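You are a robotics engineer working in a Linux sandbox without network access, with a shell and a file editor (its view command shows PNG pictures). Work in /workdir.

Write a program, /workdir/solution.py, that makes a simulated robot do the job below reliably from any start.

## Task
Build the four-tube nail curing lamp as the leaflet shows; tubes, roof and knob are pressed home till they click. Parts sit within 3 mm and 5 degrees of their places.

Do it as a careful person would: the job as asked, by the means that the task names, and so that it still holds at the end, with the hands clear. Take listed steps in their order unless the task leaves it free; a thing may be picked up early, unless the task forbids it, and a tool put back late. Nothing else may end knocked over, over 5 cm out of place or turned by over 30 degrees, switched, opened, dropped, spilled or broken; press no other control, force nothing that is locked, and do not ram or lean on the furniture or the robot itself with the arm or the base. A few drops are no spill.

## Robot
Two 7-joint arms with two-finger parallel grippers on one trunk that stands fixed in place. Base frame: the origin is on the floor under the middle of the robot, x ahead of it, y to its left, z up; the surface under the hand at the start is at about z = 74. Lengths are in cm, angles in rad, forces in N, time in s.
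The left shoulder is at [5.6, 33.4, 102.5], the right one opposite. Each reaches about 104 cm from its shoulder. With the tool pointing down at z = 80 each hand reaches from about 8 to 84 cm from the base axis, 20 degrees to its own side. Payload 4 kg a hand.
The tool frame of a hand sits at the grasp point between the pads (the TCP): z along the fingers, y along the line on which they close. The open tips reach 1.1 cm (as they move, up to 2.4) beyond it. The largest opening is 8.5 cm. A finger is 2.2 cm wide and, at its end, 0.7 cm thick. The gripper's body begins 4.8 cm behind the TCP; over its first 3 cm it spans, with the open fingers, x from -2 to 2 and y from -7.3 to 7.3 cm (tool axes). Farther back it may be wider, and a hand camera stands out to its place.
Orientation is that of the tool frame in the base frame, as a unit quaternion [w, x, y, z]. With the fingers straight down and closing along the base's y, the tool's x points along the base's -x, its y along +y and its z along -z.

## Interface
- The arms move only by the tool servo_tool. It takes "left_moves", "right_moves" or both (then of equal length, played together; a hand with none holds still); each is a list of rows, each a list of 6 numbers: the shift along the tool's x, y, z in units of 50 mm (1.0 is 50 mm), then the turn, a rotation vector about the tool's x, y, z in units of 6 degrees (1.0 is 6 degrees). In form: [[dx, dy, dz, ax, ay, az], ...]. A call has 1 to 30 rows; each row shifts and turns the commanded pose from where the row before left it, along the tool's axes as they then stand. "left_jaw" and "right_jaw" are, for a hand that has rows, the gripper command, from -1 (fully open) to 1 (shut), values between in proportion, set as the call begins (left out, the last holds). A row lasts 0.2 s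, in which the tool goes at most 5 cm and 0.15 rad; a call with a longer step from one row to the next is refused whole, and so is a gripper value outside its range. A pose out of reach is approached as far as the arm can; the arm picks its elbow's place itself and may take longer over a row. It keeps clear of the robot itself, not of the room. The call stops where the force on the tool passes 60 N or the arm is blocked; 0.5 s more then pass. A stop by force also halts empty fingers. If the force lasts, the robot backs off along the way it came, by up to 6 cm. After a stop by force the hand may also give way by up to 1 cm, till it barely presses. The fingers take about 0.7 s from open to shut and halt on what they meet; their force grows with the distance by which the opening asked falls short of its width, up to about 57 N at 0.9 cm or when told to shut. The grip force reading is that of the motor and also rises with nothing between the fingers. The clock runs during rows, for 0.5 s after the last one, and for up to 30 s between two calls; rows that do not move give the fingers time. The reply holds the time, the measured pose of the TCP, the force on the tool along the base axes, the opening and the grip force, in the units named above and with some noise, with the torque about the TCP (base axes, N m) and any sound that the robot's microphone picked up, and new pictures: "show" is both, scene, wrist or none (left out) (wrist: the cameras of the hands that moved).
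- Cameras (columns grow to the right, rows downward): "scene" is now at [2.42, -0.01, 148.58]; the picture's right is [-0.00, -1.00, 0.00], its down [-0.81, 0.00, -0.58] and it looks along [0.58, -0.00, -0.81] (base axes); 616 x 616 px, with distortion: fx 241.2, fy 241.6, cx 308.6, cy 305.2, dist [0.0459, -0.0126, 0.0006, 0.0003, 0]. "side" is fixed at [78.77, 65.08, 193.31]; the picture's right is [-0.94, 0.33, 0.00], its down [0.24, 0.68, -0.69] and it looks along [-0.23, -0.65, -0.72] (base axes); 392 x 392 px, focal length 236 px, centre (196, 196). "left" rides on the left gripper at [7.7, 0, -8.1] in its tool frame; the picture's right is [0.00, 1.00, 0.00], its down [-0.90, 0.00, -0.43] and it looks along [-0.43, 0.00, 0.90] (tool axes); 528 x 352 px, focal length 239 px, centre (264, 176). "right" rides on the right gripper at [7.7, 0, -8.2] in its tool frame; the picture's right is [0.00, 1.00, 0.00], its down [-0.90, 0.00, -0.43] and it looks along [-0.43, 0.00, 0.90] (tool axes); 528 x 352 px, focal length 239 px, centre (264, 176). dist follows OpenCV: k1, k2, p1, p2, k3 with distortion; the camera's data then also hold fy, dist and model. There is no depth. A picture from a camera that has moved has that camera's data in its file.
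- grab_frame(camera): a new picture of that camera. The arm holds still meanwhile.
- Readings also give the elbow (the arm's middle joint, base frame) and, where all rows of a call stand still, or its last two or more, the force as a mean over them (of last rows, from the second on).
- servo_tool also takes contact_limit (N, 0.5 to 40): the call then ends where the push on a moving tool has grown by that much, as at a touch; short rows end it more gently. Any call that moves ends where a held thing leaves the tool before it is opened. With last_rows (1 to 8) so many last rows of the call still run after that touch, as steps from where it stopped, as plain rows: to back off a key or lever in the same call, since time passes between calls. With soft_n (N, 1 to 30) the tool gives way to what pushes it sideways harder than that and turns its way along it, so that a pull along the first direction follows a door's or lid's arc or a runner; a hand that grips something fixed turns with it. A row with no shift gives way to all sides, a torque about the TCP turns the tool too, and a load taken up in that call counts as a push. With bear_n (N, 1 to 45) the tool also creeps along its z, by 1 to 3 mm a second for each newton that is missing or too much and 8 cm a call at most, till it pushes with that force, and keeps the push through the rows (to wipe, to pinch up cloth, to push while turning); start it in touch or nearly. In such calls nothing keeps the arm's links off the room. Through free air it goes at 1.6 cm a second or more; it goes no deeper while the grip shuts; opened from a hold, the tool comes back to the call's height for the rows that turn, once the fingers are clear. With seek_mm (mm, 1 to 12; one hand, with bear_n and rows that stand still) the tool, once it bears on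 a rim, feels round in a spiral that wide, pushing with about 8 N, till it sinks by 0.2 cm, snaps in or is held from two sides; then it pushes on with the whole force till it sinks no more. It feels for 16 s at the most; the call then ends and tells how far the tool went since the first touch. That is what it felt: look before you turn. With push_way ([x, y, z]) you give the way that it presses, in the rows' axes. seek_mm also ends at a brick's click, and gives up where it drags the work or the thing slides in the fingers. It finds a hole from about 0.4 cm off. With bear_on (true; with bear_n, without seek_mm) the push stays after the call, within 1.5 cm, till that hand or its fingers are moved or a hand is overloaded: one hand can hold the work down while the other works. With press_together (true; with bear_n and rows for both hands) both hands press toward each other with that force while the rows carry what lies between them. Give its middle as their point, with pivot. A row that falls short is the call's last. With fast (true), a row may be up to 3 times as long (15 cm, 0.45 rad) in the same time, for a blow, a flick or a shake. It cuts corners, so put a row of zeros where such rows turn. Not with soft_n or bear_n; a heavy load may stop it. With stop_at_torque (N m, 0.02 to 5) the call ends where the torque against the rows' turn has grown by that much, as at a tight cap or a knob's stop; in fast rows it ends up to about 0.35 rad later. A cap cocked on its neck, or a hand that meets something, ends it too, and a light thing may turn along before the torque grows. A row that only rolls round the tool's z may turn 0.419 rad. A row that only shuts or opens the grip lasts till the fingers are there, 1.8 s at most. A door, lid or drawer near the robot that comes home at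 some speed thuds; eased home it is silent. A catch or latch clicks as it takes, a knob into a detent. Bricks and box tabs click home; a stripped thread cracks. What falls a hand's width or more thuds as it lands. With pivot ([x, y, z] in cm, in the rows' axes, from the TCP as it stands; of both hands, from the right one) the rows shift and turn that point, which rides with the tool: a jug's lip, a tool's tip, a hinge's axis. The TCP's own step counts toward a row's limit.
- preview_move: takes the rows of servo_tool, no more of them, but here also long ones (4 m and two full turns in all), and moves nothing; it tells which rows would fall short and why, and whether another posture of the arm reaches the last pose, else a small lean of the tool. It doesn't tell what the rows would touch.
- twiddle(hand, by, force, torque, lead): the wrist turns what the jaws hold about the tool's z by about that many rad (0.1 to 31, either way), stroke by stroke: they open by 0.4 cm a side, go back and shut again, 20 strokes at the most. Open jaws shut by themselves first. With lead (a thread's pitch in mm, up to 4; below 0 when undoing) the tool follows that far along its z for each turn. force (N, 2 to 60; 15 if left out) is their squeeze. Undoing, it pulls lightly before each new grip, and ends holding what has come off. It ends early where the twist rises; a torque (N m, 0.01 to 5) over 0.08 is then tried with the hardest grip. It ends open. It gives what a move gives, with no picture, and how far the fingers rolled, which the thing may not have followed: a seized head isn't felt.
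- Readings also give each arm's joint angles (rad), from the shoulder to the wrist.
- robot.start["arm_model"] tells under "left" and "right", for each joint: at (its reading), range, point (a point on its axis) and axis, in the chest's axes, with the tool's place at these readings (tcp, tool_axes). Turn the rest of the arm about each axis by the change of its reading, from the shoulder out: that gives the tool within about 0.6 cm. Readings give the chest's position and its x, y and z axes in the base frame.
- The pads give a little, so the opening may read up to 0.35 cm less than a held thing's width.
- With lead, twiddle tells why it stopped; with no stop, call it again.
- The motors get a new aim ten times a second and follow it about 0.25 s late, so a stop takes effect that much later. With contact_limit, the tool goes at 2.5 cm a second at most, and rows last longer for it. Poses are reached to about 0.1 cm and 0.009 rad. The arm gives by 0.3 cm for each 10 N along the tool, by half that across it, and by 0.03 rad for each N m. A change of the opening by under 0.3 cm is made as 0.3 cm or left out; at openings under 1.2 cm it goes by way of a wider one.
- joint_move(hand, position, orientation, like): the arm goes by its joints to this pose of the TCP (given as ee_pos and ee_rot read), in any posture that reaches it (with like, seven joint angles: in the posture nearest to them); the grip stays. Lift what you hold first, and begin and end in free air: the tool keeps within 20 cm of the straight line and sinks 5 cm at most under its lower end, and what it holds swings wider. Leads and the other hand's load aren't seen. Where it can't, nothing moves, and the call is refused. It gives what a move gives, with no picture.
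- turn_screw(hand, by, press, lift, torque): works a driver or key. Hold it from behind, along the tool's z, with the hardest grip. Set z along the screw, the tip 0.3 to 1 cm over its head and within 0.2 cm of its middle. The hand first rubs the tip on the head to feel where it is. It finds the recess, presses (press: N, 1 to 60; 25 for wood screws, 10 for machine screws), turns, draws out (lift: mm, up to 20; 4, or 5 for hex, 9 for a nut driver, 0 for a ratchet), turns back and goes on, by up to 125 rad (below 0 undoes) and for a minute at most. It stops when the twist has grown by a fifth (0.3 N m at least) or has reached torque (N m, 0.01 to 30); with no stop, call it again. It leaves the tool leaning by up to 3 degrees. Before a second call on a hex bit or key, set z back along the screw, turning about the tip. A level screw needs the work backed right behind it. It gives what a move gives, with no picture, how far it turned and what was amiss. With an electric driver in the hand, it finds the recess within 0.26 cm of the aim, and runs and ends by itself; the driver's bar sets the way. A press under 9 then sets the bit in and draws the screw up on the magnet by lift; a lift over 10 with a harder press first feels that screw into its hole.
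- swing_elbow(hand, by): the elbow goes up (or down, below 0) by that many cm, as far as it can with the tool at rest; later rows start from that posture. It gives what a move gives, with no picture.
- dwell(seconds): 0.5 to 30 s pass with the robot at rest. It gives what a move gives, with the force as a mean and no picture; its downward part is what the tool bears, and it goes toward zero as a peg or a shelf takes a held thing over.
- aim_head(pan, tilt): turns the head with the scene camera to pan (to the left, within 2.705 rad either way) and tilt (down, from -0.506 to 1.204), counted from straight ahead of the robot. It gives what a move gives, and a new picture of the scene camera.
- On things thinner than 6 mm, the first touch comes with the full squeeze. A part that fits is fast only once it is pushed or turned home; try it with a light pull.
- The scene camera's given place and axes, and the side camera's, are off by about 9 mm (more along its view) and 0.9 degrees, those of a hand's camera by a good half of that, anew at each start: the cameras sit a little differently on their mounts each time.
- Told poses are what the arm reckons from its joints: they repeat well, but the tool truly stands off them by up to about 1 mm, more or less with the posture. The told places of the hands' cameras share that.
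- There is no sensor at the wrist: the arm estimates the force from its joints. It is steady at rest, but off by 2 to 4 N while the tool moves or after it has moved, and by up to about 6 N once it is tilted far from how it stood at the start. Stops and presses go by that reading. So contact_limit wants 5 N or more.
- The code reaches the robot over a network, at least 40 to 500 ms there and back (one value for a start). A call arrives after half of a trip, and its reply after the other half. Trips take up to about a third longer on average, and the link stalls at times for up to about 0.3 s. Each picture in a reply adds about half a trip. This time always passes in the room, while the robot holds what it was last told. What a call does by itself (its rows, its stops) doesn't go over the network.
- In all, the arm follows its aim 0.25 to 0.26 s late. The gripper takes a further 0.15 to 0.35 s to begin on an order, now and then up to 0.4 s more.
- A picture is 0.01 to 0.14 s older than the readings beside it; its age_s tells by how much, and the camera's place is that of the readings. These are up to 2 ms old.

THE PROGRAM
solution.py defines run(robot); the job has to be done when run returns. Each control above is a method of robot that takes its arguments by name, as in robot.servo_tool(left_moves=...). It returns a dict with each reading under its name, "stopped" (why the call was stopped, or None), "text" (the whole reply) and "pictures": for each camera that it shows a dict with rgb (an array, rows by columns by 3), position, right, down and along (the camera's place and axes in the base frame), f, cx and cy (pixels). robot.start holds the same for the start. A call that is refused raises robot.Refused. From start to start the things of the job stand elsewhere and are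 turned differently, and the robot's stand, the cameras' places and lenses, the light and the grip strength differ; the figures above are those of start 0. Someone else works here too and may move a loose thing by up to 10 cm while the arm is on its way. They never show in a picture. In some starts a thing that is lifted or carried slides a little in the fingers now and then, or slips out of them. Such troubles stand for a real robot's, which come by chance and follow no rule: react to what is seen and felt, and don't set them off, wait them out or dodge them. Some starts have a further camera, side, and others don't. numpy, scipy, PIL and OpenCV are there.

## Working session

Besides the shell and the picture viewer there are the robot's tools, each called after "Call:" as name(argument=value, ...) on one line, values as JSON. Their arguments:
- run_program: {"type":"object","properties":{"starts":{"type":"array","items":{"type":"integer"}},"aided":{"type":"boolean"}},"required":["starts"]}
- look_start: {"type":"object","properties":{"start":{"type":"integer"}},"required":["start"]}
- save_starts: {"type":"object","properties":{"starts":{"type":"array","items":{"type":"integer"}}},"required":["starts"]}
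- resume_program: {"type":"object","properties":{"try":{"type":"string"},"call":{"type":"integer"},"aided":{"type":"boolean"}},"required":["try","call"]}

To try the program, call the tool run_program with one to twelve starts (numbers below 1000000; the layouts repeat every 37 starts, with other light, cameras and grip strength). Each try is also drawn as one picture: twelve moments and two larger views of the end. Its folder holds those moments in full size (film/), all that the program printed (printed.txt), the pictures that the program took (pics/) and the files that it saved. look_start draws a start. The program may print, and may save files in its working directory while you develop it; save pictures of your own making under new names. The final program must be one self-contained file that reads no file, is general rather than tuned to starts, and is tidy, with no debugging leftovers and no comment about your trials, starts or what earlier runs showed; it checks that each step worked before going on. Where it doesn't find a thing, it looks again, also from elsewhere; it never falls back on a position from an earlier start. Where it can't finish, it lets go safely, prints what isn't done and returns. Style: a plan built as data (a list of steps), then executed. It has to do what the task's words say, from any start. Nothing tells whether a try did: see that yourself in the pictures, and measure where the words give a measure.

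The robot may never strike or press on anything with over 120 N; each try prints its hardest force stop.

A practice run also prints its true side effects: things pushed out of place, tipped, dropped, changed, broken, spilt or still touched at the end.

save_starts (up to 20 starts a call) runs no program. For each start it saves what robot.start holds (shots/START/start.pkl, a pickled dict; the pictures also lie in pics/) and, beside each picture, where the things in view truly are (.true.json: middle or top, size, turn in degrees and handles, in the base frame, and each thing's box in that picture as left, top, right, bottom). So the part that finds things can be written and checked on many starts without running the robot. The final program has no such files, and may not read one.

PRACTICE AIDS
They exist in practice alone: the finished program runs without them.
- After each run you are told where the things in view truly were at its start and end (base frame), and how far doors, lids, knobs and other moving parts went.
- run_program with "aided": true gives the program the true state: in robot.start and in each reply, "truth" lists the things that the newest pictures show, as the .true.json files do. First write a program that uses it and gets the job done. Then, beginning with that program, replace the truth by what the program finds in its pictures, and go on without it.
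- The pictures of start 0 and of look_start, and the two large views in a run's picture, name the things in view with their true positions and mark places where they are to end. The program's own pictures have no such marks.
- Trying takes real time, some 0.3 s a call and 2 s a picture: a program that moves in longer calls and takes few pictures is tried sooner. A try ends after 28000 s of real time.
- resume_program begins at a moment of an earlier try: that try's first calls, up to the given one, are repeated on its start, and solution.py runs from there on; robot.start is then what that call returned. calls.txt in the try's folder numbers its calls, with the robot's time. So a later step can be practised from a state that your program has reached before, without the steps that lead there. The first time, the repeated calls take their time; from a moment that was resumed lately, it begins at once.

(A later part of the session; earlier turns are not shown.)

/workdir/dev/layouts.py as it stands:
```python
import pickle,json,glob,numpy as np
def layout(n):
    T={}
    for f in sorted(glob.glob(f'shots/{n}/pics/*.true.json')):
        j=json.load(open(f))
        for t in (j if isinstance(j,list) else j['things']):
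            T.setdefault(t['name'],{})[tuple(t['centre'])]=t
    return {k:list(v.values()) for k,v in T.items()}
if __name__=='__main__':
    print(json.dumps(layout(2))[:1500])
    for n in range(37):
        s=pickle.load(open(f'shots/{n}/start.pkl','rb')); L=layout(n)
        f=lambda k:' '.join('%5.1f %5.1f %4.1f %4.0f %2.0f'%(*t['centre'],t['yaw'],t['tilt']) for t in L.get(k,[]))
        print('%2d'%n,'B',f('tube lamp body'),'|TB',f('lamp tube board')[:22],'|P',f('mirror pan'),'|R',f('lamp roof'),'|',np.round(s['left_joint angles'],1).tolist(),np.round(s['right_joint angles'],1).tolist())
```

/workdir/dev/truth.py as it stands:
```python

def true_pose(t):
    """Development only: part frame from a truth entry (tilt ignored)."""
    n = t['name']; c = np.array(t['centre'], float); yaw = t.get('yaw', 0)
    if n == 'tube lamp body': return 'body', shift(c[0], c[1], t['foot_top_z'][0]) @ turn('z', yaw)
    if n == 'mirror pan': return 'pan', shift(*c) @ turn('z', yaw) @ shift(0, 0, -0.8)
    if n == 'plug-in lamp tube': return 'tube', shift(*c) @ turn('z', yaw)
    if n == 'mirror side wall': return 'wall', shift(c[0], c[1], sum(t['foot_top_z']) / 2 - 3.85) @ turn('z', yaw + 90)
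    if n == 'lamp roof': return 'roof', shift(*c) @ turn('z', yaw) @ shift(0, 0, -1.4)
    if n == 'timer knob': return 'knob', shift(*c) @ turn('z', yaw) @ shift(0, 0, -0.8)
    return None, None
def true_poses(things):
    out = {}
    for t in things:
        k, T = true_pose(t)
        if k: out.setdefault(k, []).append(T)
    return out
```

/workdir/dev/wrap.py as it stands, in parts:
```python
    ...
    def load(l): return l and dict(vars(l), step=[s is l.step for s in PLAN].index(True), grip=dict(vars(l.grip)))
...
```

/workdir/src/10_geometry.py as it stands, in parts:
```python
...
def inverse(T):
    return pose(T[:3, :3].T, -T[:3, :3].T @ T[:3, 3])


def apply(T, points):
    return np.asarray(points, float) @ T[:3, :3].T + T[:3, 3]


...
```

Call:
run_program(starts=[62,44,56,72,57,64], aided=true)

```text
start 62: the program ran to its end; ended at 1079 s after 469 calls; force stops 0; side effects: none; picture: runs/028_start62/film.png
truly, at the start (base frame, cm): tube lamp body middle [56.7, -12.6, 79.1], turned 92.0 degrees; mirror pan middle [51.1, -39.3, 76.2], turned 101.0 degrees; mirror side wall middle [71.0, 21.0, 78.6], turned -90.0 degrees; mirror side wall middle [76.0, 21.0, 78.6], turned -90.0 degrees; plug-in lamp tube middle [58.7, 27.0, 75.8], turned -90.0 degrees; plug-in lamp tube middle [58.7, 21.5, 75.8], turned -90.0 degrees; plug-in lamp tube middle [58.7, 16.0, 75.8], turned -90.0 degrees; plug-in lamp tube middle [58.7, 10.5, 75.8], turned -90.0 degrees; lamp roof middle [68.8, -44.3, 76.2], turned -91.0 degrees; timer knob middle [73.5, 7.5, 75.6], turned -90.0 degrees; lamp tube board middle [63.5, 16.5, 75.2], turned -90.0 degrees
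truly, at the end (base frame, cm): tube lamp body middle [55.7, -12.9, 79.1], turned 93.0 degrees; mirror pan middle [57.4, -12.9, 75.9], turned 93.0 degrees; mirror side wall middle [58.8, -23.7, 78.9], turned -177.0 degrees; mirror side wall middle [57.8, -1.7, 78.9], turned 3.0 degrees; lamp roof middle [57.8, -12.8, 83.4], turned -88.0 degrees; timer knob middle [47.6, -6.3, 84.0], turned -118.0 degrees; lamp cover board middle [61.6, -44.2, 74.7], turned -91.0 degrees
lay in the mirror pan: it sat beside its place
stand in the right wall: it sat beside its place
stand in the right wall: it sat beside its place
The lamp is built.

start 44: the program ran to its end; ended at 835 s after 393 calls; force stops 0; side effects: none; picture: runs/028_start44/film.png
truly, at the start (base frame, cm): tube lamp body middle [50.8, -12.1, 79.1], turned 89.0 degrees; mirror pan middle [39.5, -44.5, 76.2], turned -98.0 degrees; mirror side wall middle [61.0, 21.0, 78.6], turned -90.0 degrees; mirror side wall middle [66.0, 21.0, 78.6], turned -90.0 degrees; plug-in lamp tube middle [48.7, 27.0, 75.8], turned -90.0 degrees; plug-in lamp tube middle [48.7, 21.5, 75.8], turned -90.0 degrees; plug-in lamp tube middle [48.7, 16.0, 75.8], turned -90.0 degrees; plug-in lamp tube middle [48.7, 10.5, 75.8], turned -90.0 degrees; lamp roof middle [60.1, -42.6, 76.2], turned -92.0 degrees; timer knob middle [63.5, 7.5, 75.6], turned -90.0 degrees; lamp tube board middle [53.5, 16.5, 75.2], turned -90.0 degrees; lamp cover board middle [52.9, -42.3, 74.7], turned -92.0 degrees; tube lamp leaflet middle [80.7, -16.3, 87.3], turned -87.0 degrees
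truly, at the end (base frame, cm): tube lamp body middle [50.0, -11.8, 79.1], turned 91.0 degrees; mirror pan middle [51.7, -11.8, 75.9], turned 91.0 degrees; mirror side wall middle [53.0, -22.9, 78.9], turned -178.0 degrees; mirror side wall middle [52.4, -0.6, 78.9], turned -179.0 degrees; plug-in lamp tube middle [51.5, -9.0, 81.2], turned 91.0 degrees; plug-in lamp tube middle [51.7, -14.4, 81.2], turned 91.0 degrees; plug-in lamp tube middle [51.8, -19.8, 79.2], turned 91.0 degrees; lamp roof middle [52.1, -11.7, 83.4], turned -89.0 degrees; timer knob middle [42.1, -5.0, 84.0], turned -120.0 degrees; lamp cover board middle [52.9, -42.3, 74.7], turned -92.0 degrees; purple towel middle [53.4, -71.7, 76.2], its own corners [[53.4, -64.2, 74.3], [41.9, -73.8, 74.9], [63.4, -78.3, 74.3], [50.9, -64.5, 79.7]], 29% lying open; lamp tube board middle [53.5, 16.5, 75.2], turned -90.0 degrees
The lamp is built.

start 56: the program ran to its end; ended at 786 s after 383 calls; force stops 0; side effects: none; picture: runs/028_start56/film.png
truly, at the start (base frame, cm): tube lamp body middle [55.6, 6.0, 79.1], turned 176.0 degrees; mirror pan middle [50.2, -21.5, 76.3], turned -85.0 degrees; mirror side wall middle [71.6, 40.3, 78.6], turned -91.0 degrees; mirror side wall middle [76.6, 40.2, 78.6], turned -91.0 degrees; plug-in lamp tube middle [59.4, 46.5, 75.8], turned -91.0 degrees; plug-in lamp tube middle [59.3, 41.0, 75.8], turned -91.0 degrees; plug-in lamp tube middle [59.2, 35.5, 75.8], turned -91.0 degrees; plug-in lamp tube middle [59.1, 30.0, 75.8], turned -91.0 degrees; lamp roof middle [69.0, -24.3, 76.2], turned -91.0 degrees; timer knob middle [73.8, 26.8, 75.6], turned -91.0 degrees; lamp tube board middle [64.0, 35.9, 75.2], turned -91.0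 degrees
truly, at the end (base frame, cm): tube lamp body middle [56.1, 6.1, 79.1], turned 174.0 degrees; mirror pan middle [56.1, 7.8, 75.9], turned 174.0 degrees; mirror side wall middle [67.5, 7.5, 78.9], turned -96.0 degrees; mirror side wall middle [45.2, 9.9, 78.9], turned -96.0 degrees; plug-in lamp tube middle [64.3, 6.8, 79.2], turned 174.0 degrees; plug-in lamp tube middle [48.2, 8.6, 79.2], turned 174.0 degrees; plug-in lamp tube middle [58.9, 7.4, 81.2], turned 174.0 degrees; plug-in lamp tube middle [53.6, 8.0, 81.2], turned 174.0 degrees; lamp roof middle [56.3, 8.2, 83.4], turned -6.0 degrees; timer knob middle [48.3, -0.9, 84.0], turned -128.0 degrees; purple towel middle [63.4, -51.7, 76.2], its own corners [[63.4, -44.2, 74.3], [51.9, -53.8, 74.9], [73.4, -58.3, 74.3], [60.9, -44.5, 79.7]], 29% lying open; lamp tube board middle [64.0, 35.9, 75.2], turned -91.0 degrees; lamp cover board middle [61.8, -24.2, 74.7], turned -91.0 degrees
The lamp is built.

start 72: the program ran to its end; ended at 786 s after 374 calls; force stops 0; side effects: none; picture: runs/028_start72/film.png
truly, at the start (base frame, cm): tube lamp body middle [65.0, -8.0, 79.1], turned -90.0 degrees; mirror pan middle [56.0, -41.1, 76.3], turned -58.0 degrees; mirror side wall middle [76.0, 26.0, 78.6], turned -90.0 degrees; mirror side wall middle [81.0, 26.0, 78.6], turned -90.0 degrees; plug-in lamp tube middle [63.7, 32.0, 75.8], turned -90.0 degrees; plug-in lamp tube middle [63.7, 26.5, 75.8], turned -90.0 degrees; plug-in lamp tube middle [63.7, 21.0, 75.8], turned -90.0 degrees; plug-in lamp tube middle [63.7, 15.5, 75.8], turned -90.0 degrees; lamp roof middle [75.2, -38.0, 76.2], turned -89.0 degrees; timer knob middle [78.5, 12.5, 75.6], turned -90.0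 degrees; lamp cover board middle [68.0, -38.2, 74.7], turned -89.0 degrees; lamp tube board middle [68.5, 21.5, 75.2], turned -90.0 degrees
truly, at the end (base frame, cm): tube lamp body middle [65.2, -7.6, 79.1], turned -93.0 degrees; mirror pan middle [63.5, -7.7, 75.9], turned -93.0 degrees; mirror side wall middle [63.1, 3.7, 78.9], turned 177.0 degrees; mirror side wall middle [62.0, -18.7, 78.9], turned -3.0 degrees; plug-in lamp tube middle [63.2, -15.7, 79.2], turned -93.0 degrees; plug-in lamp tube middle [63.7, -4.9, 81.2], turned -93.0 degrees; plug-in lamp tube middle [63.5, -10.3, 81.2], turned -93.0 degrees; lamp roof middle [63.1, -7.5, 83.4], turned -93.0 degrees; timer knob middle [72.6, -15.0, 84.0], turned -107.0 degrees; lamp cover board middle [68.0, -38.2, 74.7], turned -89.0 degrees
The lamp is built.

start 57: the program ran to its end; ended at 864 s after 456 calls; force stops 0; side effects: none; picture: runs/028_start57/film.png
truly, at the start (base frame, cm): tube lamp body middle [48.1, -2.5, 79.1], turned 85.0 degrees; mirror pan middle [45.0, -33.1, 76.3], turned -94.0 degrees; mirror side wall middle [61.0, 31.0, 78.6], turned -90.0 degrees; mirror side wall middle [66.0, 31.0, 78.6], turned -90.0 degrees; plug-in lamp tube middle [48.7, 37.0, 75.8], turned -90.0 degrees; plug-in lamp tube middle [48.7, 31.5, 75.8], turned -90.0 degrees; plug-in lamp tube middle [48.7, 26.0, 75.8], turned -90.0 degrees; plug-in lamp tube middle [48.7, 20.5, 75.8], turned -90.0 degrees; lamp roof middle [59.5, -34.0, 76.2], turned -94.0 degrees; timer knob middle [63.5, 17.5, 75.6], turned -90.0 degrees; lamp tube board middle [53.5, 26.5, 75.2], turned -90.0 degrees; tube lamp leaflet middle [80.2, -3.2, 87.3], turned -90.0 degrees
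truly, at the end (base frame, cm): tube lamp body middle [47.4, -1.4, 79.1], turned 89.0 degrees; mirror pan middle [49.1, -1.5, 75.9], turned 89.0 degrees; mirror side wall middle [49.8, -12.7, 78.9], turned 178.0 degrees; mirror side wall middle [50.3, 9.7, 78.9], turned 179.0 degrees; lamp roof middle [49.5, -1.5, 83.4], turned -92.0 degrees; timer knob middle [39.8, 5.8, 84.0], turned -111.0 degrees; lamp cover board middle [52.3, -33.6, 74.7], turned -94.0 degrees; purple towel middle [53.4, -61.7, 76.2], its own corners [[53.4, -54.2, 74.3], [41.9, -63.8, 74.9], [63.4, -68.3, 74.3], [50.9, -54.5, 79.7]], 29% lying open; lamp tube board middle [53.5, 26.5, 75.2], turned -90.0 degrees
press on the timer knob: it does not find its opening
The lamp is built.

start 64: the program ran to its end; ended at 824 s after 377 calls; force stops 0; side effects: none; picture: runs/028_start64/film.png
truly, at the start (base frame, cm): tube lamp body middle [55.0, -1.3, 79.1], turned 177.0 degrees; mirror pan middle [47.4, -29.9, 76.3], turned -105.0 degrees; mirror side wall middle [66.0, 36.0, 78.6], turned -90.0 degrees; mirror side wall middle [71.0, 36.0, 78.6], turned -90.0 degrees; plug-in lamp tube middle [53.7, 42.0, 75.8], turned -90.0 degrees; plug-in lamp tube middle [53.7, 36.5, 75.8], turned -90.0 degrees; plug-in lamp tube middle [53.7, 31.0, 75.8], turned -90.0 degrees; plug-in lamp tube middle [53.7, 25.5, 75.8], turned -90.0 degrees; lamp roof middle [65.4, -28.4, 76.2], turned -92.0 degrees; timer knob middle [68.5, 22.5, 75.6], turned -90.0 degrees; lamp tube board middle [58.5, 31.5, 75.2], turned -90.0 degrees; lamp cover board middle [58.2, -28.1, 74.7], turned -92.0 degrees
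truly, at the end (base frame, cm): tube lamp body middle [55.2, -1.4, 79.1], turned 176.0 degrees; mirror pan middle [55.3, 0.3, 75.9], turned 176.0 degrees; mirror side wall middle [66.6, 0.5, 78.9], turned -94.0 degrees; mirror side wall middle [44.2, 2.0, 78.9], turned -94.0 degrees; plug-in lamp tube middle [63.4, -0.4, 79.2], turned 176.0 degrees; plug-in lamp tube middle [47.2, 0.8, 79.2], turned 176.0 degrees; plug-in lamp tube middle [58.0, 0.0, 81.2], turned 176.0 degrees; plug-in lamp tube middle [52.6, 0.4, 81.2], turned 176.0 degrees; lamp roof middle [55.3, 0.7, 83.4], turned -4.0 degrees; timer knob middle [47.6, -8.7, 84.0], turned -124.0 degrees; purple towel middle [58.4, -56.7, 76.2], its own corners [[58.4, -49.2, 74.3], [46.9, -58.8, 74.9], [68.4, -63.3, 74.3], [55.9, -49.5, 79.7]], 29% lying open; lamp tube board middle [58.5, 31.5, 75.2], turned -90.0 degrees; lamp cover board middle [58.2, -28.1, 74.7], turned -92.0 degrees
The lamp is built.
```

```bash
cd /workdir && python dev/score.py 028
```

```text
028_start44 834s body moved 0.9/2 | p0.03 t0.13 t5.69[-5.33  0.00  2.00] t0.13 t0.07 w0.21 w0.04 r0.06 k0.07 lean 0,0 | offers 4 pokes 8 clicks 20,28,28,20,45,20
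028_start56 786s body moved 0.5/2 | p0.18 t0.02 t0.11 t0.06 t0.08 w0.02 w0.05 r0.02 k0.04 lean 0,0 | offers 4 pokes 6 clicks 28,20,20,28,28,20
028_start57 864s body moved 1.3/4 | p0.07 t? t? t? t? w0.06 w0.12 r0.06 k0.07 lean 0,0 | offers 4 pokes 25 clicks 28,28,20,45,20
      425 789.1 TROUBLE it does not find its opening 
028_start62 1077s body moved 1.0/1 | p0.09 t10.91[ 10.72   0.01   2.00] t0.10 t5.32[ 5.32  0.01  0.00] t0.08 w0.26[ 0.25  0.07  0.00] w0.15 r0.01 k0.02 lean 0,6 | offers 4 pokes 8 clicks 20,20,20,28,36,28
       58 131.6 TROUBLE it sat beside its place 
      344 810.1 TROUBLE it sat beside its place 
      373 877.1 TROUBLE it sat beside its place 
028_start64 822s body moved 0.2/1 | p0.02 t0.02 t0.09 t0.04 t0.07 w0.10 w0.03 r0.05 k0.10 lean 0,0 | offers 4 pokes 4 clicks 20,20,20,28,28,20
028_start72 785s body moved 0.4/3 | p0.19 t5.84[ 5.48 -0.09  2.00] t0.10 t0.12 t0.09 w0.09 w0.05 r0.01 k0.03 lean 0,0 | offers 4 pokes 6 clicks 20,20,20,45,20
```

```bash
cd /workdir && sed -n '1,40p' runs/028_start62/out.txt | cut -c1-190; echo ...; grep -n "wall\|=====\|TROUBLE\|poke\|released\|roof\|press" runs/028_start62/out.txt | tail -85 | cut -c1-190
```

```text
  0   0.0 route right 1 22.3 0.7 
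  2   3.7 route right 1 35.2 0.7 
  4   8.0 route left 1 34.9 0.9 
  6  12.6 route left 1 36.6 0.7 
  8  16.8 route right 1 36.6 1.3 
  9  24.8 route left 1 17.7 0.9 
 11  29.6 route left 1 17.4 0.7 
 13  34.0 route left 1 29.7 1.8 
 14  39.8 route right 1 44.8 1.5 
 16  45.7 route right 1 41.7 1.3 
 18  51.8 route right 1 42.0 0.5 
 22  63.7 recognise pan sup 0.85 n153 ERR [-0.13  0.02  0.01] 0.1 tilt 3.6/4
 24  66.7 recognise pan sup 0.88 n85 ERR [ 0.38  0.02 -0.08] 0.2 tilt 3.4/4
 24  66.7 part pan [ 51.01 -38.98  75.32] h101.2 t3.5 ERR [ 0.34  0.03 -0.08] 0.2 tilt 3.5/4
 28  74.2 route right 1 44.7 0.6 
 31  79.0 route left 1 10.1 1.9 
 34  87.5   kept body sup 0.80 n303 ERR [-0.02  0.05 -0.05] 0.2
 34  87.5   shifted body sup 0.83 n302 ERR [-0.01  0.08 -0.06] 0.2
 34  87.5   kept pan sup 0.61 n214 ERR [ 0.40  0.01 -0.11] 0.2 tilt 0.9/0
 34  87.5   slid pan sup 0.80 n230 [-0.45 -0.00 -0.11][ 0.42  0.02 -0.06] ERR [-0.04 -0.01 -0.05] 0.2 tilt 0.5/0
 34  87.5   relate body sup 0.79 n350 ERR [-0.01  0.05 -0.04] 0.2
 34  87.5   relate pan sup 0.78 n231 [-0.01 -0.01  0.05][-0.25 -0.05  0.04] ERR [-0.05 -0.02 -0.00] 0.2 tilt 0.2/0
 38  95.9   kept pan sup 0.80 n170 ERR [-0.08 -0.00  0.00] 0.2 tilt 0.3/1
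 38  95.9   slid pan sup 0.83 n172 [ 0.02 -0.01  0.05][ 0.18 -0.36 -0.05] ERR [-0.07 -0.00 -0.02] 0.3 tilt 0.5/1
 38  95.9   relate body sup 0.85 n311 ERR [-0.01  0.03 -0.03] 0.2
 38  95.9   relate pan sup 0.83 n170 [-0.01  0.01  0.00][-0.01  0.15  0.04] ERR [-0.09 -0.01  0.01] 0.2 tilt 0.2/1
 40 100.3 pan down [ 0.01 -0.64 -0.04] [-0.52 -0.38  2.10] 
 42 103.2 pan in [-0.04 -0.03  0.05] [-0.65 -1.38 -2.00] 
 43 104.9 released [ 0.40 -0.80 -1.20] [-0.04 -0.06  0.01][-0.08 -0.06 -0.17] 
 49 114.2   kept body sup 0.76 n574 ERR [-0.04  0.04 -0.03] 0.2
 49 114.2   shifted body sup 0.76 n574 ERR [-0.05  0.04 -0.03] 0.2
 49 114.2   relate body sup 0.84 n571 ERR [-0.06  0.03 -0.01] 0.3
 49 114.2   relate pan sup 0.83 n263 [-0.01 -0.01  0.07][-0.15  0.09  0.01] ERR [-0.16  0.06  0.16] 0.3 tilt 1.0/0
 49 114.2 inspect pan sup 0.83 n263 [-0.07  0.03  0.17][ 0.45  0.92  0.03] ERR [-0.16  0.06  0.16] 0.3 tilt 1.0/0
 52 119.6 recognise pan sup 0.74 n152 ERR [-0.13  0.08  0.10] 0.3 tilt 1.8/0
 54 123.5 recognise pan sup 0.72 n116 ERR [-0.09  0.03 -0.22] 0.5 tilt 1.8/0
 54 123.5 part pan [ 58.37 -12.64  75.07] h92.2 t0.3 ERR [-0.14  0.04 -0.03] 0.2 tilt 0.3/0
 58 131.6 TROUBLE it sat beside its place 
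 62 136.8   kept body sup 0.77 n269 ERR [-0.04  0.02 -0.04] 0.2
 62 136.8   shifted body sup 0.81 n267 ERR [-0.04  0.06 -0.06] 0.2
...
139:215 510.3 released [-0.40 -1.10  0.30] [ 0.02 -0.01 -0.01][-0.30  0.08 -0.07] 
140:218 515.0 ===== slide the pan home 
146:228 539.8 ===== plug in the upper right tube 
166:261 630.9 press 20 [-0.06  0.20  0.25] [  0.30 -17.42  -5.50] [-0.58 12.33  5.10] False 
167:263 634.7 press 28 [-0.12  0.38  0.34] [ -1.80 -26.05  -3.50] [  2.33  21.03   7.10] True 
169:268 642.5 released [-0.60 -1.50 -0.90] [-0.21 -0.01  0.10][-0.31 -0.00  0.11] 
170:271 647.2 ===== stand in the left wall 
173:276 662.2 recognise wall sup 0.72 n142 ERR [-0.03  0.03 -0.03] 0.0 tilt 0.1/0
174:278 666.0 recognise wall sup 0.72 n121 ERR [-0.04 -0.26 -0.03] 0.3 tilt 0.1/0
175:278 666.0 part wall [ 70.97  20.80  74.77] h0.1 t0.2 ERR [-0.03 -0.20 -0.03] 0.1 tilt 0.2/0
180:289 687.1   kept wall sup 0.54 n311 ERR [-0.03  0.13 -0.02] 0.3 tilt 0.3/0
181:289 687.1   slid wall sup 0.78 n307 [-0.22 -0.01  0.03][ 0.01  0.20  0.01] ERR [-0.01 -0.00  0.02] 0.2 tilt 0.3/0
183:289 687.1   relate wall sup 0.76 n306 [-0.01  0.05 -0.03][ 0.20  0.03 -0.02] ERR [-0.02  0.05 -0.01] 0.2 tilt 0.5/0
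184:293 695.7   kept wall sup 0.72 n252 ERR [-0.03 -0.01 -0.02] 0.1 tilt 0.7/0
185:293 695.7   slid wall sup 0.73 n250 [-0.08  0.00 -0.03][ 0.01 -0.66  0.06] ERR [-0.03 -0.04  0.03] 0.1 tilt 0.6/0
187:293 695.7   relate wall sup 0.74 n253 [ 0.00 -0.04  0.01][-0.35 -0.01 -0.02] ERR [-0.03  0.06 -0.03] 0.1 tilt 0.3/0
188:296 702.7 poke [ 0.00  0.00  0.00] [-0.06  0.01  0.07] [ 1.12  2.96  2.00] STOP the force on the tool cha False 
189:298 705.7 released [-2.80  0.90  1.30] [-0.02 -0.00  0.01][ 0.12  0.11  0.13] 
193:304 715.6   relate wall sup 0.77 n359 [ 0.04  0.05  0.05][ 0.04 -0.29  0.06] ERR [-0.03 -0.01  0.09] 0.3 tilt 0.3/0
194:304 715.6 inspect wall sup 0.77 n359 [ 0.01 -0.01  0.13][-0.07 -0.30 -0.18] ERR [-0.03 -0.01  0.09] 0.3 tilt 0.3/0
195:304 715.6 ===== stand in the right wall 
197:307 722.8 recognise wall sup 0.76 n193 ERR [-0.05 -0.09 -0.03] 0.0 tilt 0.2/0
198:309 726.7 recognise wall sup 0.89 n71 ERR [-0.05 -0.12 -0.03] 0.2 tilt 0.2/0
199:309 726.7 part wall [ 75.96  20.90  74.77] h0.2 t0.2 ERR [-0.04 -0.10 -0.03] 0.2 tilt 0.2/0
204:319 749.1   kept wall sup 0.73 n267 ERR [-0.13 -0.02 -0.06] 0.3 tilt 0.3/0
205:319 749.1   slid wall sup 0.84 n261 [ 0.05 -0.01 -0.25][-0.04  0.57  0.01] ERR [-0.12 -0.05  0.19] 0.4 tilt 0.5/0
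207:319 749.1   relate wall sup 0.86 n256 [ 0.00  0.06 -0.07][ 0.01  0.02 -0.04] ERR [-0.12  0.01  0.11] 0.3 tilt 0.5/0
208:323 757.9   kept wall sup 0.73 n220 ERR [-0.09  0.09  0.12] -0.7 tilt 0.1/0
209:323 757.9   slid wall sup 0.77 n224 [ 0.13  0.01  0.07][-0.01 -0.40  0.06] ERR [-0.10  0.02  0.08] -0.7 tilt 0.5/0
211:323 757.9   relate wall sup 0.79 n220 [-0.00 -0.01 -0.01][-0.03  0.01 -0.02] ERR [-0.09  0.11  0.11] -0.7 tilt 0.1/0
212:326 764.7 poke [ 0.00  0.00  0.00] [-0.02 -0.08  0.11] [ 0.72  0.47  1.20] STOP the force on the tool cha False 
213:328 767.7 released [-0.70  0.50  0.00] [ 0.07 -0.06  0.00][-0.18  0.14  0.11] 
217:334 777.0   relate wall sup 0.80 n284 [-0.00  0.10  0.01][-0.00  0.02 -0.03] ERR [-0.02  0.09  0.14] -0.6 tilt 0.4/0
218:334 777.0 inspect wall sup 0.80 n284 [-0.51 -0.07  0.22][-0.09 -0.38 -0.11] ERR [-0.02  0.09  0.14] -0.6 tilt 0.4/0
221:338 799.2 recognise wall sup 0.85 n84 ERR [ 0.05  0.39  0.14] -0.3 tilt 0.4/0
222:340 802.4 recognise wall sup 0.80 n65 ERR [ 0.05  0.48  0.14] -0.5 tilt 0.4/0
223:340 802.4 part wall [57.42 -1.67 75.24] h92.6 t0.4 ERR [ 0.05  0.48  0.14] -0.4 tilt 0.4/0
224:344 810.1 TROUBLE it sat beside its place 
228:348 819.5   kept wall sup 0.43 n247 ERR [ 0.07  0.50  0.09] -0.2 tilt 0.4/0
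229:348 819.5   slid wall sup 0.83 n256 [-0.44 -0.02  0.05][ 0.12  0.35 -0.24] ERR [ 0.04  0.06  0.05] -0.0 tilt 0.3/0
231:348 819.5   relate wall sup 0.85 n254 [ 0.00 -0.05 -0.05][-0.14  0.02  0.03] ERR [ 0.04  0.00 -0.00] 0.0 tilt 0.2/0
232:352 828.3   kept wall sup 0.76 n233 ERR [ 0.01  0.01  0.09] 0.4 tilt 0.3/0
233:352 828.3   slid wall sup 0.75 n234 [ 0.05  0.00 -0.08][ 0.01 -0.00 -0.01] ERR [ 0.01  0.03  0.15] 0.5 tilt 0.2/0
235:352 828.3   relate wall sup 0.77 n233 [ 0.00 -0.00  0.00][-0.03  0.02 -0.02] ERR [ 0.02 -0.03  0.08] 0.4 tilt 0.2/0
236:355 834.9 poke [ 0.00  0.00  0.00] [ 0.02  0.00  0.05] [-2.27  0.70  3.30]  False 
237:357 837.8 released [ 0.50 -2.00 -0.60] [ 0.03  0.00  0.01][-0.18  0.10  0.16] 
241:363 847.2   relate wall sup 0.71 n333 [ 0.13 -0.05  0.03][-0.08 -0.88  0.03] ERR [-0.32 -0.03  0.11] -0.4 tilt 0.8/6
242:363 847.2 inspect wall sup 0.71 n333 [-0.51 -0.02  0.13][-0.04 -0.80  0.09] ERR [-0.32 -0.03  0.11] -0.4 tilt 0.8/6
245:367 865.9 recognise wall sup 0.55 n84 ERR [-0.24 -0.01  0.12] -0.6 tilt 0.8/6
246:369 869.5 recognise wall sup 0.80 n65 ERR [-0.26 -0.05  0.12] -0.7 tilt 0.8/6
247:369 869.5 part wall [57.87 -2.16 75.22] h92.4 t0.8 ERR [-0.27 -0.05  0.12] -0.6 tilt 0.8/6
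248:373 877.1 TROUBLE it sat beside its place 
252:377 885.0   kept wall sup 0.76 n218 ERR [ 0.00 -0.01  0.06] -0.5 tilt 0.4/0
253:377 885.0   slid wall sup 0.83 n218 [-0.10 -0.00 -0.01][-0.04 -0.21 -0.07] ERR [-0.00  0.04  0.07] -0.4 tilt 0.2/0
255:377 885.0   relate wall sup 0.85 n218 [-0.00 -0.04 -0.05][-0.05  0.00  0.01] ERR [-0.00  0.00  0.02] -0.4 tilt 0.1/0
256:381 893.7   kept wall sup 0.80 n196 ERR [ 0.01 -0.01  0.05] -0.5 tilt 0.2/0
257:381 893.7   slid wall sup 0.79 n204 [-0.04  0.01 -0.04][ 0.01  0.15  0.10] ERR [ 0.01 -0.00  0.08] -0.5 tilt 0.0/0
259:381 893.7   relate wall sup 0.81 n196 [-0.00 -0.00 -0.00][-0.09 -0.02 -0.13] ERR [ 0.01 -0.03  0.04] -0.5 tilt 0.0/0
260:384 900.2 poke [ 0.00  0.00  0.00] [ 0.01  0.01  0.05] [-1.17  0.75  3.10]  False 
261:386 903.1 released [-0.20 -1.00 -0.50] [-0.08  0.03 -0.00][ 0.08  0.08 -0.04] 
265:392 912.9   relate wall sup 0.76 n298 [ 0.08 -0.09 -0.03][-0.14 -0.33  0.18] ERR [ 0.06 -0.01  0.12] -0.2 tilt 0.5/0
266:392 912.9 inspect wall sup 0.76 n298 [ 0.01 -0.05  0.17][-0.30  0.46  0.21] ERR [ 0.06 -0.01  0.12] -0.2 tilt 0.5/0
267:392 912.9 ===== press on the roof 
269:396 925.7 recognise roof sup 0.96 n153 ERR [-0.09  0.09 -0.12] 0.3 tilt 0.3/0
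270:398 928.8 recognise roof sup 0.91 n88 ERR [-0.01  0.06 -0.08] 0.2 tilt 0.3/0
271:398 928.8 part roof [ 68.73 -44.36  74.71] h89.2 t0.3 ERR [-0.06  0.07 -0.09] 0.2 tilt 0.3/0
276:408 954.2   kept roof sup 0.80 n221 ERR [-0.03  0.03 -0.05] -0.0 tilt 0.3/0
277:408 954.2   slid roof sup 0.81 n221 [ 0.02 -0.01 -0.01][-0.01  0.37 -0.07] ERR [-0.01  0.04 -0.04] -0.0 tilt 0.3/0
279:408 954.2   relate roof sup 0.83 n221 [ 0.02  0.01  0.01][ 0.05 -0.36  0.05] ERR [-0.03  0.03 -0.04] -0.0 tilt 0.3/0
280:412 961.0   kept roof sup 0.83 n221 ERR [-0.02 -0.03 -0.09] 0.5 tilt 0.1/0
281:412 961.0   slid roof sup 0.84 n221 [ 0.03 -0.01  0.01][-0.05 -0.07  0.01] ERR [ 0.00 -0.02 -0.09] 0.5 tilt 0.2/0
283:412 961.0   relate roof sup 0.87 n221 [-0.00  0.00  0.00][-0.04  0.07 -0.00] ERR [-0.03 -0.03 -0.08] 0.5 tilt 0.2/0
284:415 967.2 poke [ 0.00 -0.03  0.00] [ 0.00 -0.03  0.11] [-1.12 -0.35  0.70] STOP the force on the tool cha False 
285:416 969.5 press 20 [-0.01 -0.06  0.09] [-3.51  4.36 16.70] [ 1.08  1.85 -0.90] False 
286:417 971.8 press 28 [ 0.00 -0.07  0.07] [-5.72  6.36 26.00] [ 1.57  1.43 -1.00] False 
287:418 974.1 press 36 [-0.02 -0.04 -0.02] [-2.71  6.63 34.90] [ 1.77  1.52 -0.90] True 
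288:421 979.6 released [ 0.50 -0.70 -0.90] [-0.00  0.01  0.00][-0.38 -0.00  0.06] 
289:423 983.3 ===== press on the timer knob 
307:449 1046.9 poke [ 0.00  0.00  0.00] [-0.05  0.01  0.93] [ 0.39 -0.32  5.60]  False 
308:452 1051.3 poke [-0.15  0.00  0.00] [-0.14 -0.05  1.03] [ 3.71  0.02  9.90]  False 
309:456 1058.2 poke [ 0.15  0.00  0.00] [ 0.06  0.07  0.17] [-2.33 -0.49  3.50] STOP the force on the tool cha False 
310:457 1060.6 press 20 [-0.00  0.03  0.14] [  1.28   3.74  19.80] [-1.27  0.66 -1.00] False 
311:458 1062.8 press 28 [-0.00  0.05  0.04] [  3.64   6.93  27.00] [-1.27  0.66 -1.00] True 
312:461 1067.3 released [-0.10 -0.40  1.20] [ 0.00  0.00  0.00][ 0.07 -0.01 -0.13] 
313:463 1070.5 ===== [] 
```

```bash
cd /workdir && awk '/===== press on the timer/{f=1} f' runs/028_start57/out.txt | cut -c1-170
```

```text
336 660.6 ===== press on the timer knob 
336 660.6 route left 4 6.7 1.9 
343 678.1 recognise knob sup 0.54 n46 ERR [ 0.01  0.55 -0.01] 90.0 tilt 0.0/0
345 680.5 recognise knob sup 0.76 n47 ERR [-0.01 -0.05 -0.01] 90.0 tilt 0.0/0
345 680.5 part knob [ 63.45  17.51  74.79] h-0.0 t0.0 ERR [-0.01 -0.05 -0.01] 90.0 tilt 0.0/0
349 686.6 route right 1 8.5 1.8 
350 691.6 route left 1 36.3 0.6 
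353 696.3 route right 1 7.6 1.9 
356 704.3   kept body sup 0.80 n494 ERR [-0.05 -0.04 -0.01] -0.2
356 704.3   shifted body sup 0.81 n493 ERR [-0.07 -0.05  0.00] -0.2
356 704.3   kept knob sup 0.76 n69 ERR [-0.04  0.00 -0.04] -150.0 tilt 0.2/0
356 704.3   slid knob sup 0.84 n69 [ 0.00  0.00  0.04][-0.00  1.69 -0.00] ERR [-0.04  0.04 -0.08] -149.9 tilt 1.8/0
356 704.3   relate body sup 0.87 n493 ERR [-0.04 -0.07 -0.01] -0.3
356 704.3   relate knob sup 0.87 n69 [ 0.01  0.01 -0.03][-0.19  0.11  0.00] ERR [-0.04  0.02 -0.11] -149.9 tilt 2.0/0
360 708.7   kept knob sup 0.82 n60 ERR [-0.05 -0.04 -0.09] -150.5 tilt 0.1/2
360 708.7   slid knob sup 0.82 n60 [-0.00  0.00 -0.00][-0.00  0.30 -0.00] ERR [-0.05 -0.03 -0.09] -150.5 tilt 0.3/2
360 708.7   relate body sup 0.82 n466 ERR [-0.05 -0.06  0.00] -0.3
360 708.7   relate knob sup 0.87 n60 [-0.00  0.00  0.00][-0.02  0.01  0.00] ERR [-0.05 -0.04 -0.09] -150.5 tilt 0.1/2
362 711.4 poke [ 0.00  0.00  0.00] [ 0.01 -0.06  0.90] [ 0.28  0.71  3.10]  False 
365 714.9 poke [-0.15  0.00  0.00] [-0.16 -0.04  0.91] [ 1.14  2.73  6.20]  False 
368 718.5 poke [ 0.15  0.00  0.00] [ 0.10 -0.08  0.90] [ 1.06  1.82  6.20]  False 
371 722.2 poke [ 0.00 -0.15  0.00] [-0.04 -0.25  0.90] [ 2.17  1.55  6.90]  False 
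374 725.8 poke [ 0.00  0.15  0.00] [-0.02  0.05  0.87] [ 2.69  0.66  6.50]  False 
377 729.5 poke [-0.15 -0.15 -0.00] [-0.21 -0.26  0.90] [ 2.67  1.36  7.80]  False 
380 733.1 poke [-0.15  0.15  0.00] [-0.20  0.05  0.89] [ 1.87  1.14  8.60]  False 
383 736.8 poke [ 0.15 -0.15  0.00] [ 0.06 -0.32  0.89] [ 0.83  3.12  7.80]  False 
386 740.5 poke [ 0.15  0.15  0.00] [ 0.10 -0.05  0.89] [ 1.21  3.83  7.70]  False 
389 744.1 poke [-0.30  0.00  0.00] [-0.36 -0.19  0.89] [ 0.76  1.92  8.30]  False 
392 748.1 poke [ 0.30  0.00  0.00] [ 0.19 -0.18  0.90] [ 0.23  3.01  8.60]  False 
395 751.7 poke [ 0.00 -0.30  0.00] [-0.16 -0.51  0.91] [-0.15  2.10  8.60]  False 
398 755.6 poke [ 0.00  0.30  0.00] [-0.09  0.07  0.87] [ 1.77  1.44  8.90]  False 
401 759.5 poke [-0.30 -0.15 -0.00] [-0.45 -0.42  0.87] [ 1.77  1.54  7.80]  False 
404 763.2 poke [-0.30  0.15  0.00] [-0.43 -0.10  0.87] [ 2.29  0.65  7.90]  False 
407 767.0 poke [ 0.30 -0.15  0.00] [ 0.17 -0.40  0.88] [  2.24   2.45  11.30]  False 
410 770.7 poke [ 0.30  0.15  0.00] [ 0.16 -0.16  0.90] [ 1.35  2.13  8.60]  False 
413 774.5 poke [-0.15 -0.30 -0.00] [-0.30 -0.65  0.84] [ 2.25  2.05  8.10]  False 
416 778.2 poke [-0.15  0.30  0.00] [-0.33 -0.05  0.88] [  2.65   2.06  10.50]  False 
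419 782.0 poke [ 0.15 -0.30  0.00] [-0.05 -0.64  0.85] [ 2.46  1.76  8.60]  False 
422 785.9 poke [ 0.15  0.30  0.00] [-0.04  0.01  0.87] [  1.64   2.74  10.50]  False 
425 789.1 TROUBLE it does not find its opening 
425 789.1 route left 1 6.2 1.7 
426 793.9 route right 1 45.5 3.2 
428 804.6 route right 1 49.0 0.8 
430 808.1 route left 1 9.6 1.6 
431 817.2 route right 4 4.4 1.0 
437 833.8   kept body sup 0.67 n410 ERR [-0.02  0.06 -0.05] -0.4
437 833.8   shifted body sup 0.81 n409 ERR [-0.01 -0.01 -0.07] -0.4
437 833.8   kept knob sup 0.59 n65 ERR [-0.01 -0.11 -0.11] -159.5 tilt 0.0/3
437 833.8   slid knob sup 0.84 n65 [ 0.07  0.00 -0.18][-0.00 -0.52  0.00] ERR [ 0.00 -0.03  0.06] -159.5 tilt 0.5/3
437 833.8   relate body sup 0.83 n408 ERR [-0.03 -0.03 -0.03] -0.4
437 833.8   relate knob sup 0.82 n64 [-0.02 -0.03  0.06][ 0.12 -0.07  0.00] ERR [ 0.01  0.00  0.11] -159.5 tilt 0.6/3
441 838.4   kept knob sup 0.80 n64 ERR [ 0.04  0.04  0.11] -159.5 tilt 0.2/3
441 838.4   slid knob sup 0.87 n65 [-0.03 -0.00  0.08][-0.00  0.21  0.00] ERR [ 0.04  0.01  0.03] -159.5 tilt 0.4/3
441 838.4   relate body sup 0.81 n348 ERR [-0.03 -0.04 -0.02] -0.4
441 838.4   relate knob sup 0.85 n64 [-0.02 -0.04  0.05][-0.18  0.11 -0.00] ERR [ 0.04  0.05  0.08] -159.5 tilt 0.6/3
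444 843.2 poke [ 0.00  0.00  0.00] [-0.05  0.01  0.26] [ 0.69  0.52  2.20] STOP the force on the tool cha False 
445 845.2 press 20 [-0.04  0.01  0.08] [  3.29   4.28  20.30] [-0.29 -0.51 -0.40] True 
448 849.3 released [-0.40 -0.10  0.50] [ 0.00 -0.00  0.00][ 0.25  0.56  0.14] 
450 852.0 ===== [] 
450 852.0 route right 2 4.5 2.3 
452 859.3 route left 1 36.1 1.7 
```

```bash
cd /workdir && cat > dev/walls.py <<'E'
exec(open('/workdir/dev/lib.py').read())
for d in [d for a in sys.argv[1:] for d in sorted(glob.glob('/workdir/runs/%s*'%a))]:
    log=[e for e in pickle.load(open(d+'/log.pkl','rb')) if e[0]!='note' and 'refused' not in e[2]]
    B=None; last={}
    print(d)
    for i,(n,k,r) in enumerate(log):
        th=r.get('truth') or []
        P=true_poses(th)
        if 'body' in P: B=P['body'][0]
        for t in th:
            if 'wall' in t['name'] and B is not None:
                c=apply(inverse(B),t['centre'])
                if abs(abs(c[0])-11.2)<1.5 and abs(c[1]+2.6)<1.5 and c[2]<6:
                    s=np.sign(c[0]); cur=(round(c[0]-11.2*s,1),round(c[1]+2.6,1),round(c[2]-4.95,1),t['tilt'])
                    if last.get(s)!=cur: print('  ',i,'L' if s<0 else 'R',c-(11.2*s,-2.6,4.95),t['tilt'],t['foot_top_z'])
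                    last[s]=cur
E
python dev/walls.py 028_start62 028_start44
```

```text
/workdir/runs/028_start62
   295 L [-0.05  0.09  0.85] 0 [75.9, 83.6]
   296 L [-0.05  0.09  0.05] 0 [75.1, 82.8]
   325 R [-0.03 -0.19  0.75] 0 [75.8, 83.6]
   326 L [ 0.25  0.07 -0.05] 6 [75.1, 82.8]
   326 R [-0.13 -0.18  0.05] 0 [75.1, 82.8]
   328 R [-0.03 -0.19  0.05] 0 [75.1, 82.8]
   329 R [-0.13 -0.18  0.05] 0 [75.1, 82.8]
   354 R [-0.03 -0.09  0.75] 0 [75.9, 83.6]
   355 R [-0.03 -0.09  0.05] 0 [75.1, 82.8]
   357 R [-0.03 -0.09  0.05] 1 [75.1, 82.8]
   358 R [-0.32 -0.07 -0.05] 6 [75.1, 82.8]
   371 R [-0.23 -0.08  0.05] 2 [75.1, 82.8]
   383 R [-0.13 -0.08  0.75] 0 [75.9, 83.6]
   384 R [-0.13 -0.08  0.05] 0 [75.1, 82.8]
/workdir/runs/028_start44
   270 L [ 0.05 -0.11  0.65] 0 [75.7, 83.5]
   271 L [ 0.05 -0.21  0.05] 0 [75.1, 82.8]
   300 R [-0.04  0.10  0.85] 0 [75.9, 83.6]
   301 R [-0.04  0.00  0.05] 0 [75.1, 82.8]
   302 R [-0.04  0.10  0.05] 0 [75.1, 82.8]
   303 R [-0.04  0.10  0.05] 1 [75.1, 82.8]
   304 R [ 0.06  0.10  0.05] 0 [75.1, 82.8]
   333 R [-0.04  0.00 -0.05] 0 [75.1, 82.8]
```

View /workdir/runs/028_start62/film.png

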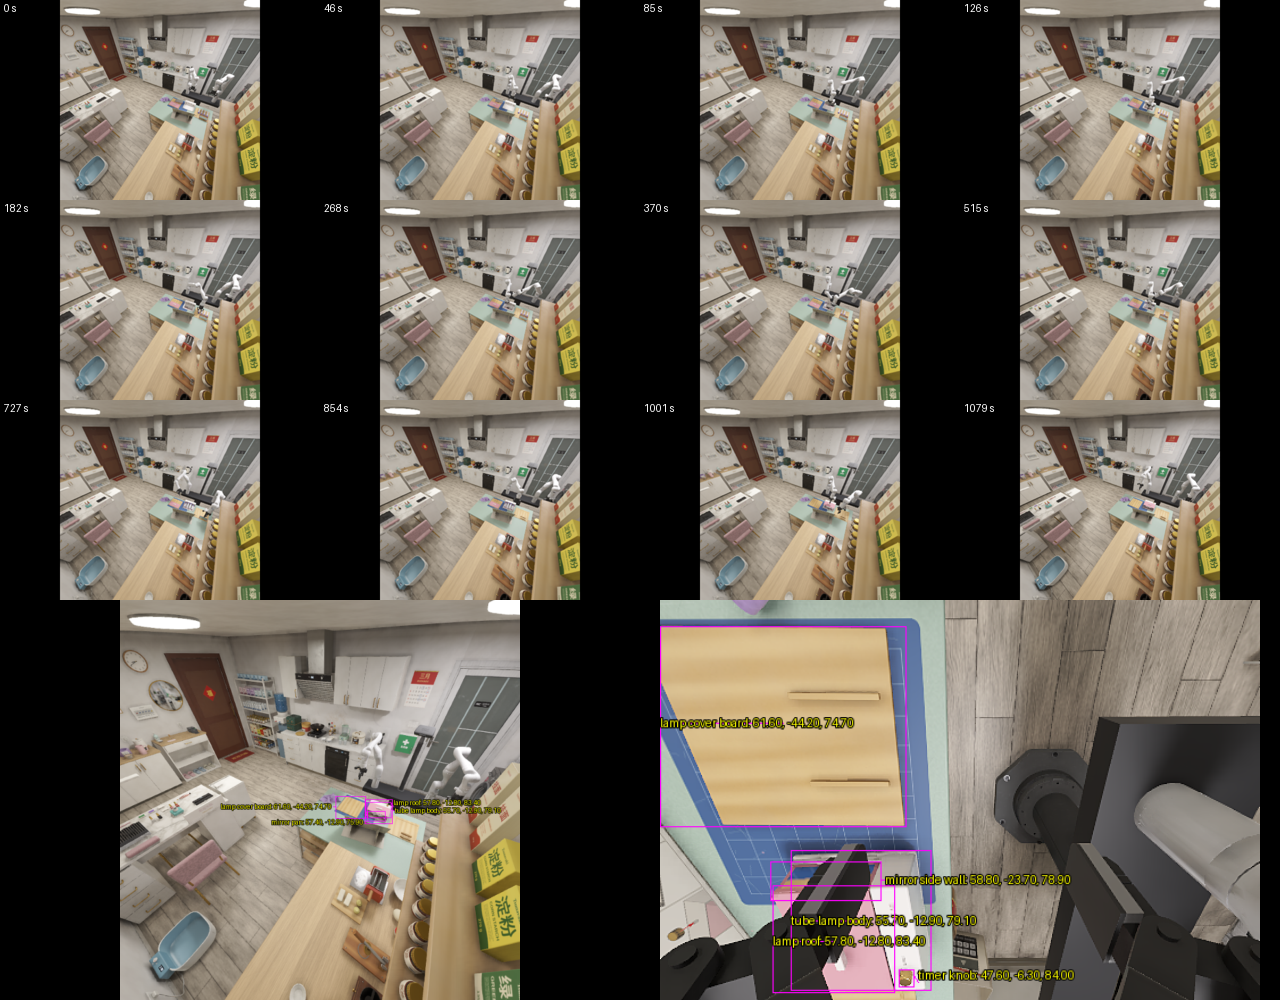

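```bash
cd /workdir && ls runs | tr '\n' ' '; python dev/walls.py 01 02 2>/dev/null | awk '/runs/{d=$0; p=0; next} {line[++n]=d" "$0; if ($0 ~ /\] [2-9] \[/) print d, $0}' | sed 's#/workdir/runs/##'
```

```text
002_start1 004_start2 005_start2 006_start2 007_start2 008_start2 009_start2 010_start2 011_start2 012_start2 013_start4 014_start4 015_start4 016_start111 016_start114 017_start118 017_start125 017_start133 017_start134 017_start141 017_start145 017_start147 017_start21 017_start31 017_start9 018_start2 019_start14 019_start2 019_start4 019_start7 020_start4 021_start4 022_start4 023_start14 023_start4 024_start12 024_start14 024_start25 024_start4 025_start25 026_start25 027_start40 027_start49 027_start60 027_start61 027_start62 027_start70 028_start44 028_start56 028_start57 028_start62 028_start64 028_start72 014_start4    19 L [-0.10 -0.40  0.65] 5 [75.1, 84.0]
014_start4    31 L [-0.10  0.10  0.05] 2 [75.1, 82.9]
014_start4    43 L [-0.10 -0.20  0.05] 2 [75.1, 82.8]
014_start4    60 L [-0.00  0.10  0.25] 2 [75.1, 83.2]
014_start4    61 L [-0.10  0.10  0.35] 2 [75.2, 83.4]
014_start4    63 L [-0.00  0.10  0.15] 2 [75.1, 83.2]
024_start14    319 R [ 0.27 -0.21 -0.05] 6 [75.1, 82.8]
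024_start14    332 R [ 0.17 -0.20  0.05] 3 [75.1, 82.8]
024_start25    299 L [-0.30 -0.00 -0.05] 6 [75.1, 82.8]
024_start25    359 L [-0.20 -0.10 -0.05] 5 [75.1, 82.8]
024_start25    361 L [-0.20 -0.20 -0.05] 4 [75.1, 82.8]
024_start25    361 R [-0.68  0.03 -0.05] 2 [75.1, 82.8]
024_start25    362 L [-0.10 -0.21 -0.05] 2 [75.1, 82.8]
024_start25    362 R [-0.58  0.03 -0.05] 4 [75.1, 82.8]
024_start25    363 L [-0.30 -0.20 -0.05] 5 [75.1, 82.8]
024_start25    364 L [-0.30 -0.10 -0.05] 6 [75.1, 82.8]
024_start25    382 L [-0.20 -0.10 -0.05] 4 [75.1, 82.8]
024_start25    384 L [-0.10 -0.21 -0.05] 3 [75.1, 82.8]
024_start25    384 R [-0.58  0.23 -0.05] 3 [75.1, 82.8]
024_start25    385 L [-0.10 -0.21 -0.05] 2 [75.1, 82.8]
024_start25    386 L [-0.20 -0.20 -0.05] 4 [75.1, 82.8]
024_start25    387 L [-0.30 -0.20 -0.05] 6 [75.1, 82.8]
024_start25    405 L [-0.30 -0.20 -0.05] 5 [75.1, 82.8]
024_start25    406 L [-0.20 -0.20 -0.05] 4 [75.1, 82.8]
024_start25    406 R [-0.67  0.33 -0.05] 2 [75.1, 82.8]
024_start25    407 L [-0.20 -0.20 -0.05] 3 [75.1, 82.8]
024_start25    407 R [-0.68  0.23 -0.05] 3 [75.1, 82.8]
024_start25    408 L [-0.10 -0.21 -0.05] 3 [75.1, 82.8]
024_start25    408 R [-0.58  0.23 -0.05] 3 [75.1, 82.8]
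024_start25    409 L [-0.20 -0.20 -0.05] 5 [75.1, 82.8]
024_start25    409 R [-0.68  0.23 -0.05] 2 [75.1, 82.8]
024_start25    410 L [-0.30 -0.20 -0.05] 6 [75.1, 82.8]
025_start25    35 L [-0.10 -0.01  0.05] 2 [75.1, 82.8]
025_start25    36 L [-0.30 -0.00 -0.05] 6 [75.1, 82.8]
025_start25    51 L [ 0.20 -0.02  0.05] 3 [75.1, 82.8]
025_start25    67 L [-0.20 -0.10 -0.05] 4 [75.1, 82.8]
025_start25    68 L [-0.30 -0.10 -0.05] 6 [75.1, 82.8]
026_start25    67 L [-0.20 -0.00  0.05] 3 [75.1, 82.8]
027_start40    258 L [ 0.28  0.02 -0.05] 6 [75.1, 82.8]
028_start57    326 R [-0.15 -0.11  0.05] 2 [75.1, 82.8]
028_start62    326 L [ 0.25  0.07 -0.05] 6 [75.1, 82.8]
028_start62    358 R [-0.32 -0.07 -0.05] 6 [75.1, 82.8]
028_start62    371 R [-0.23 -0.08  0.05] 2 [75.1, 82.8]
028_start64    302 R [-0.09 -0.03  0.05] 2 [75.1, 82.8]
```

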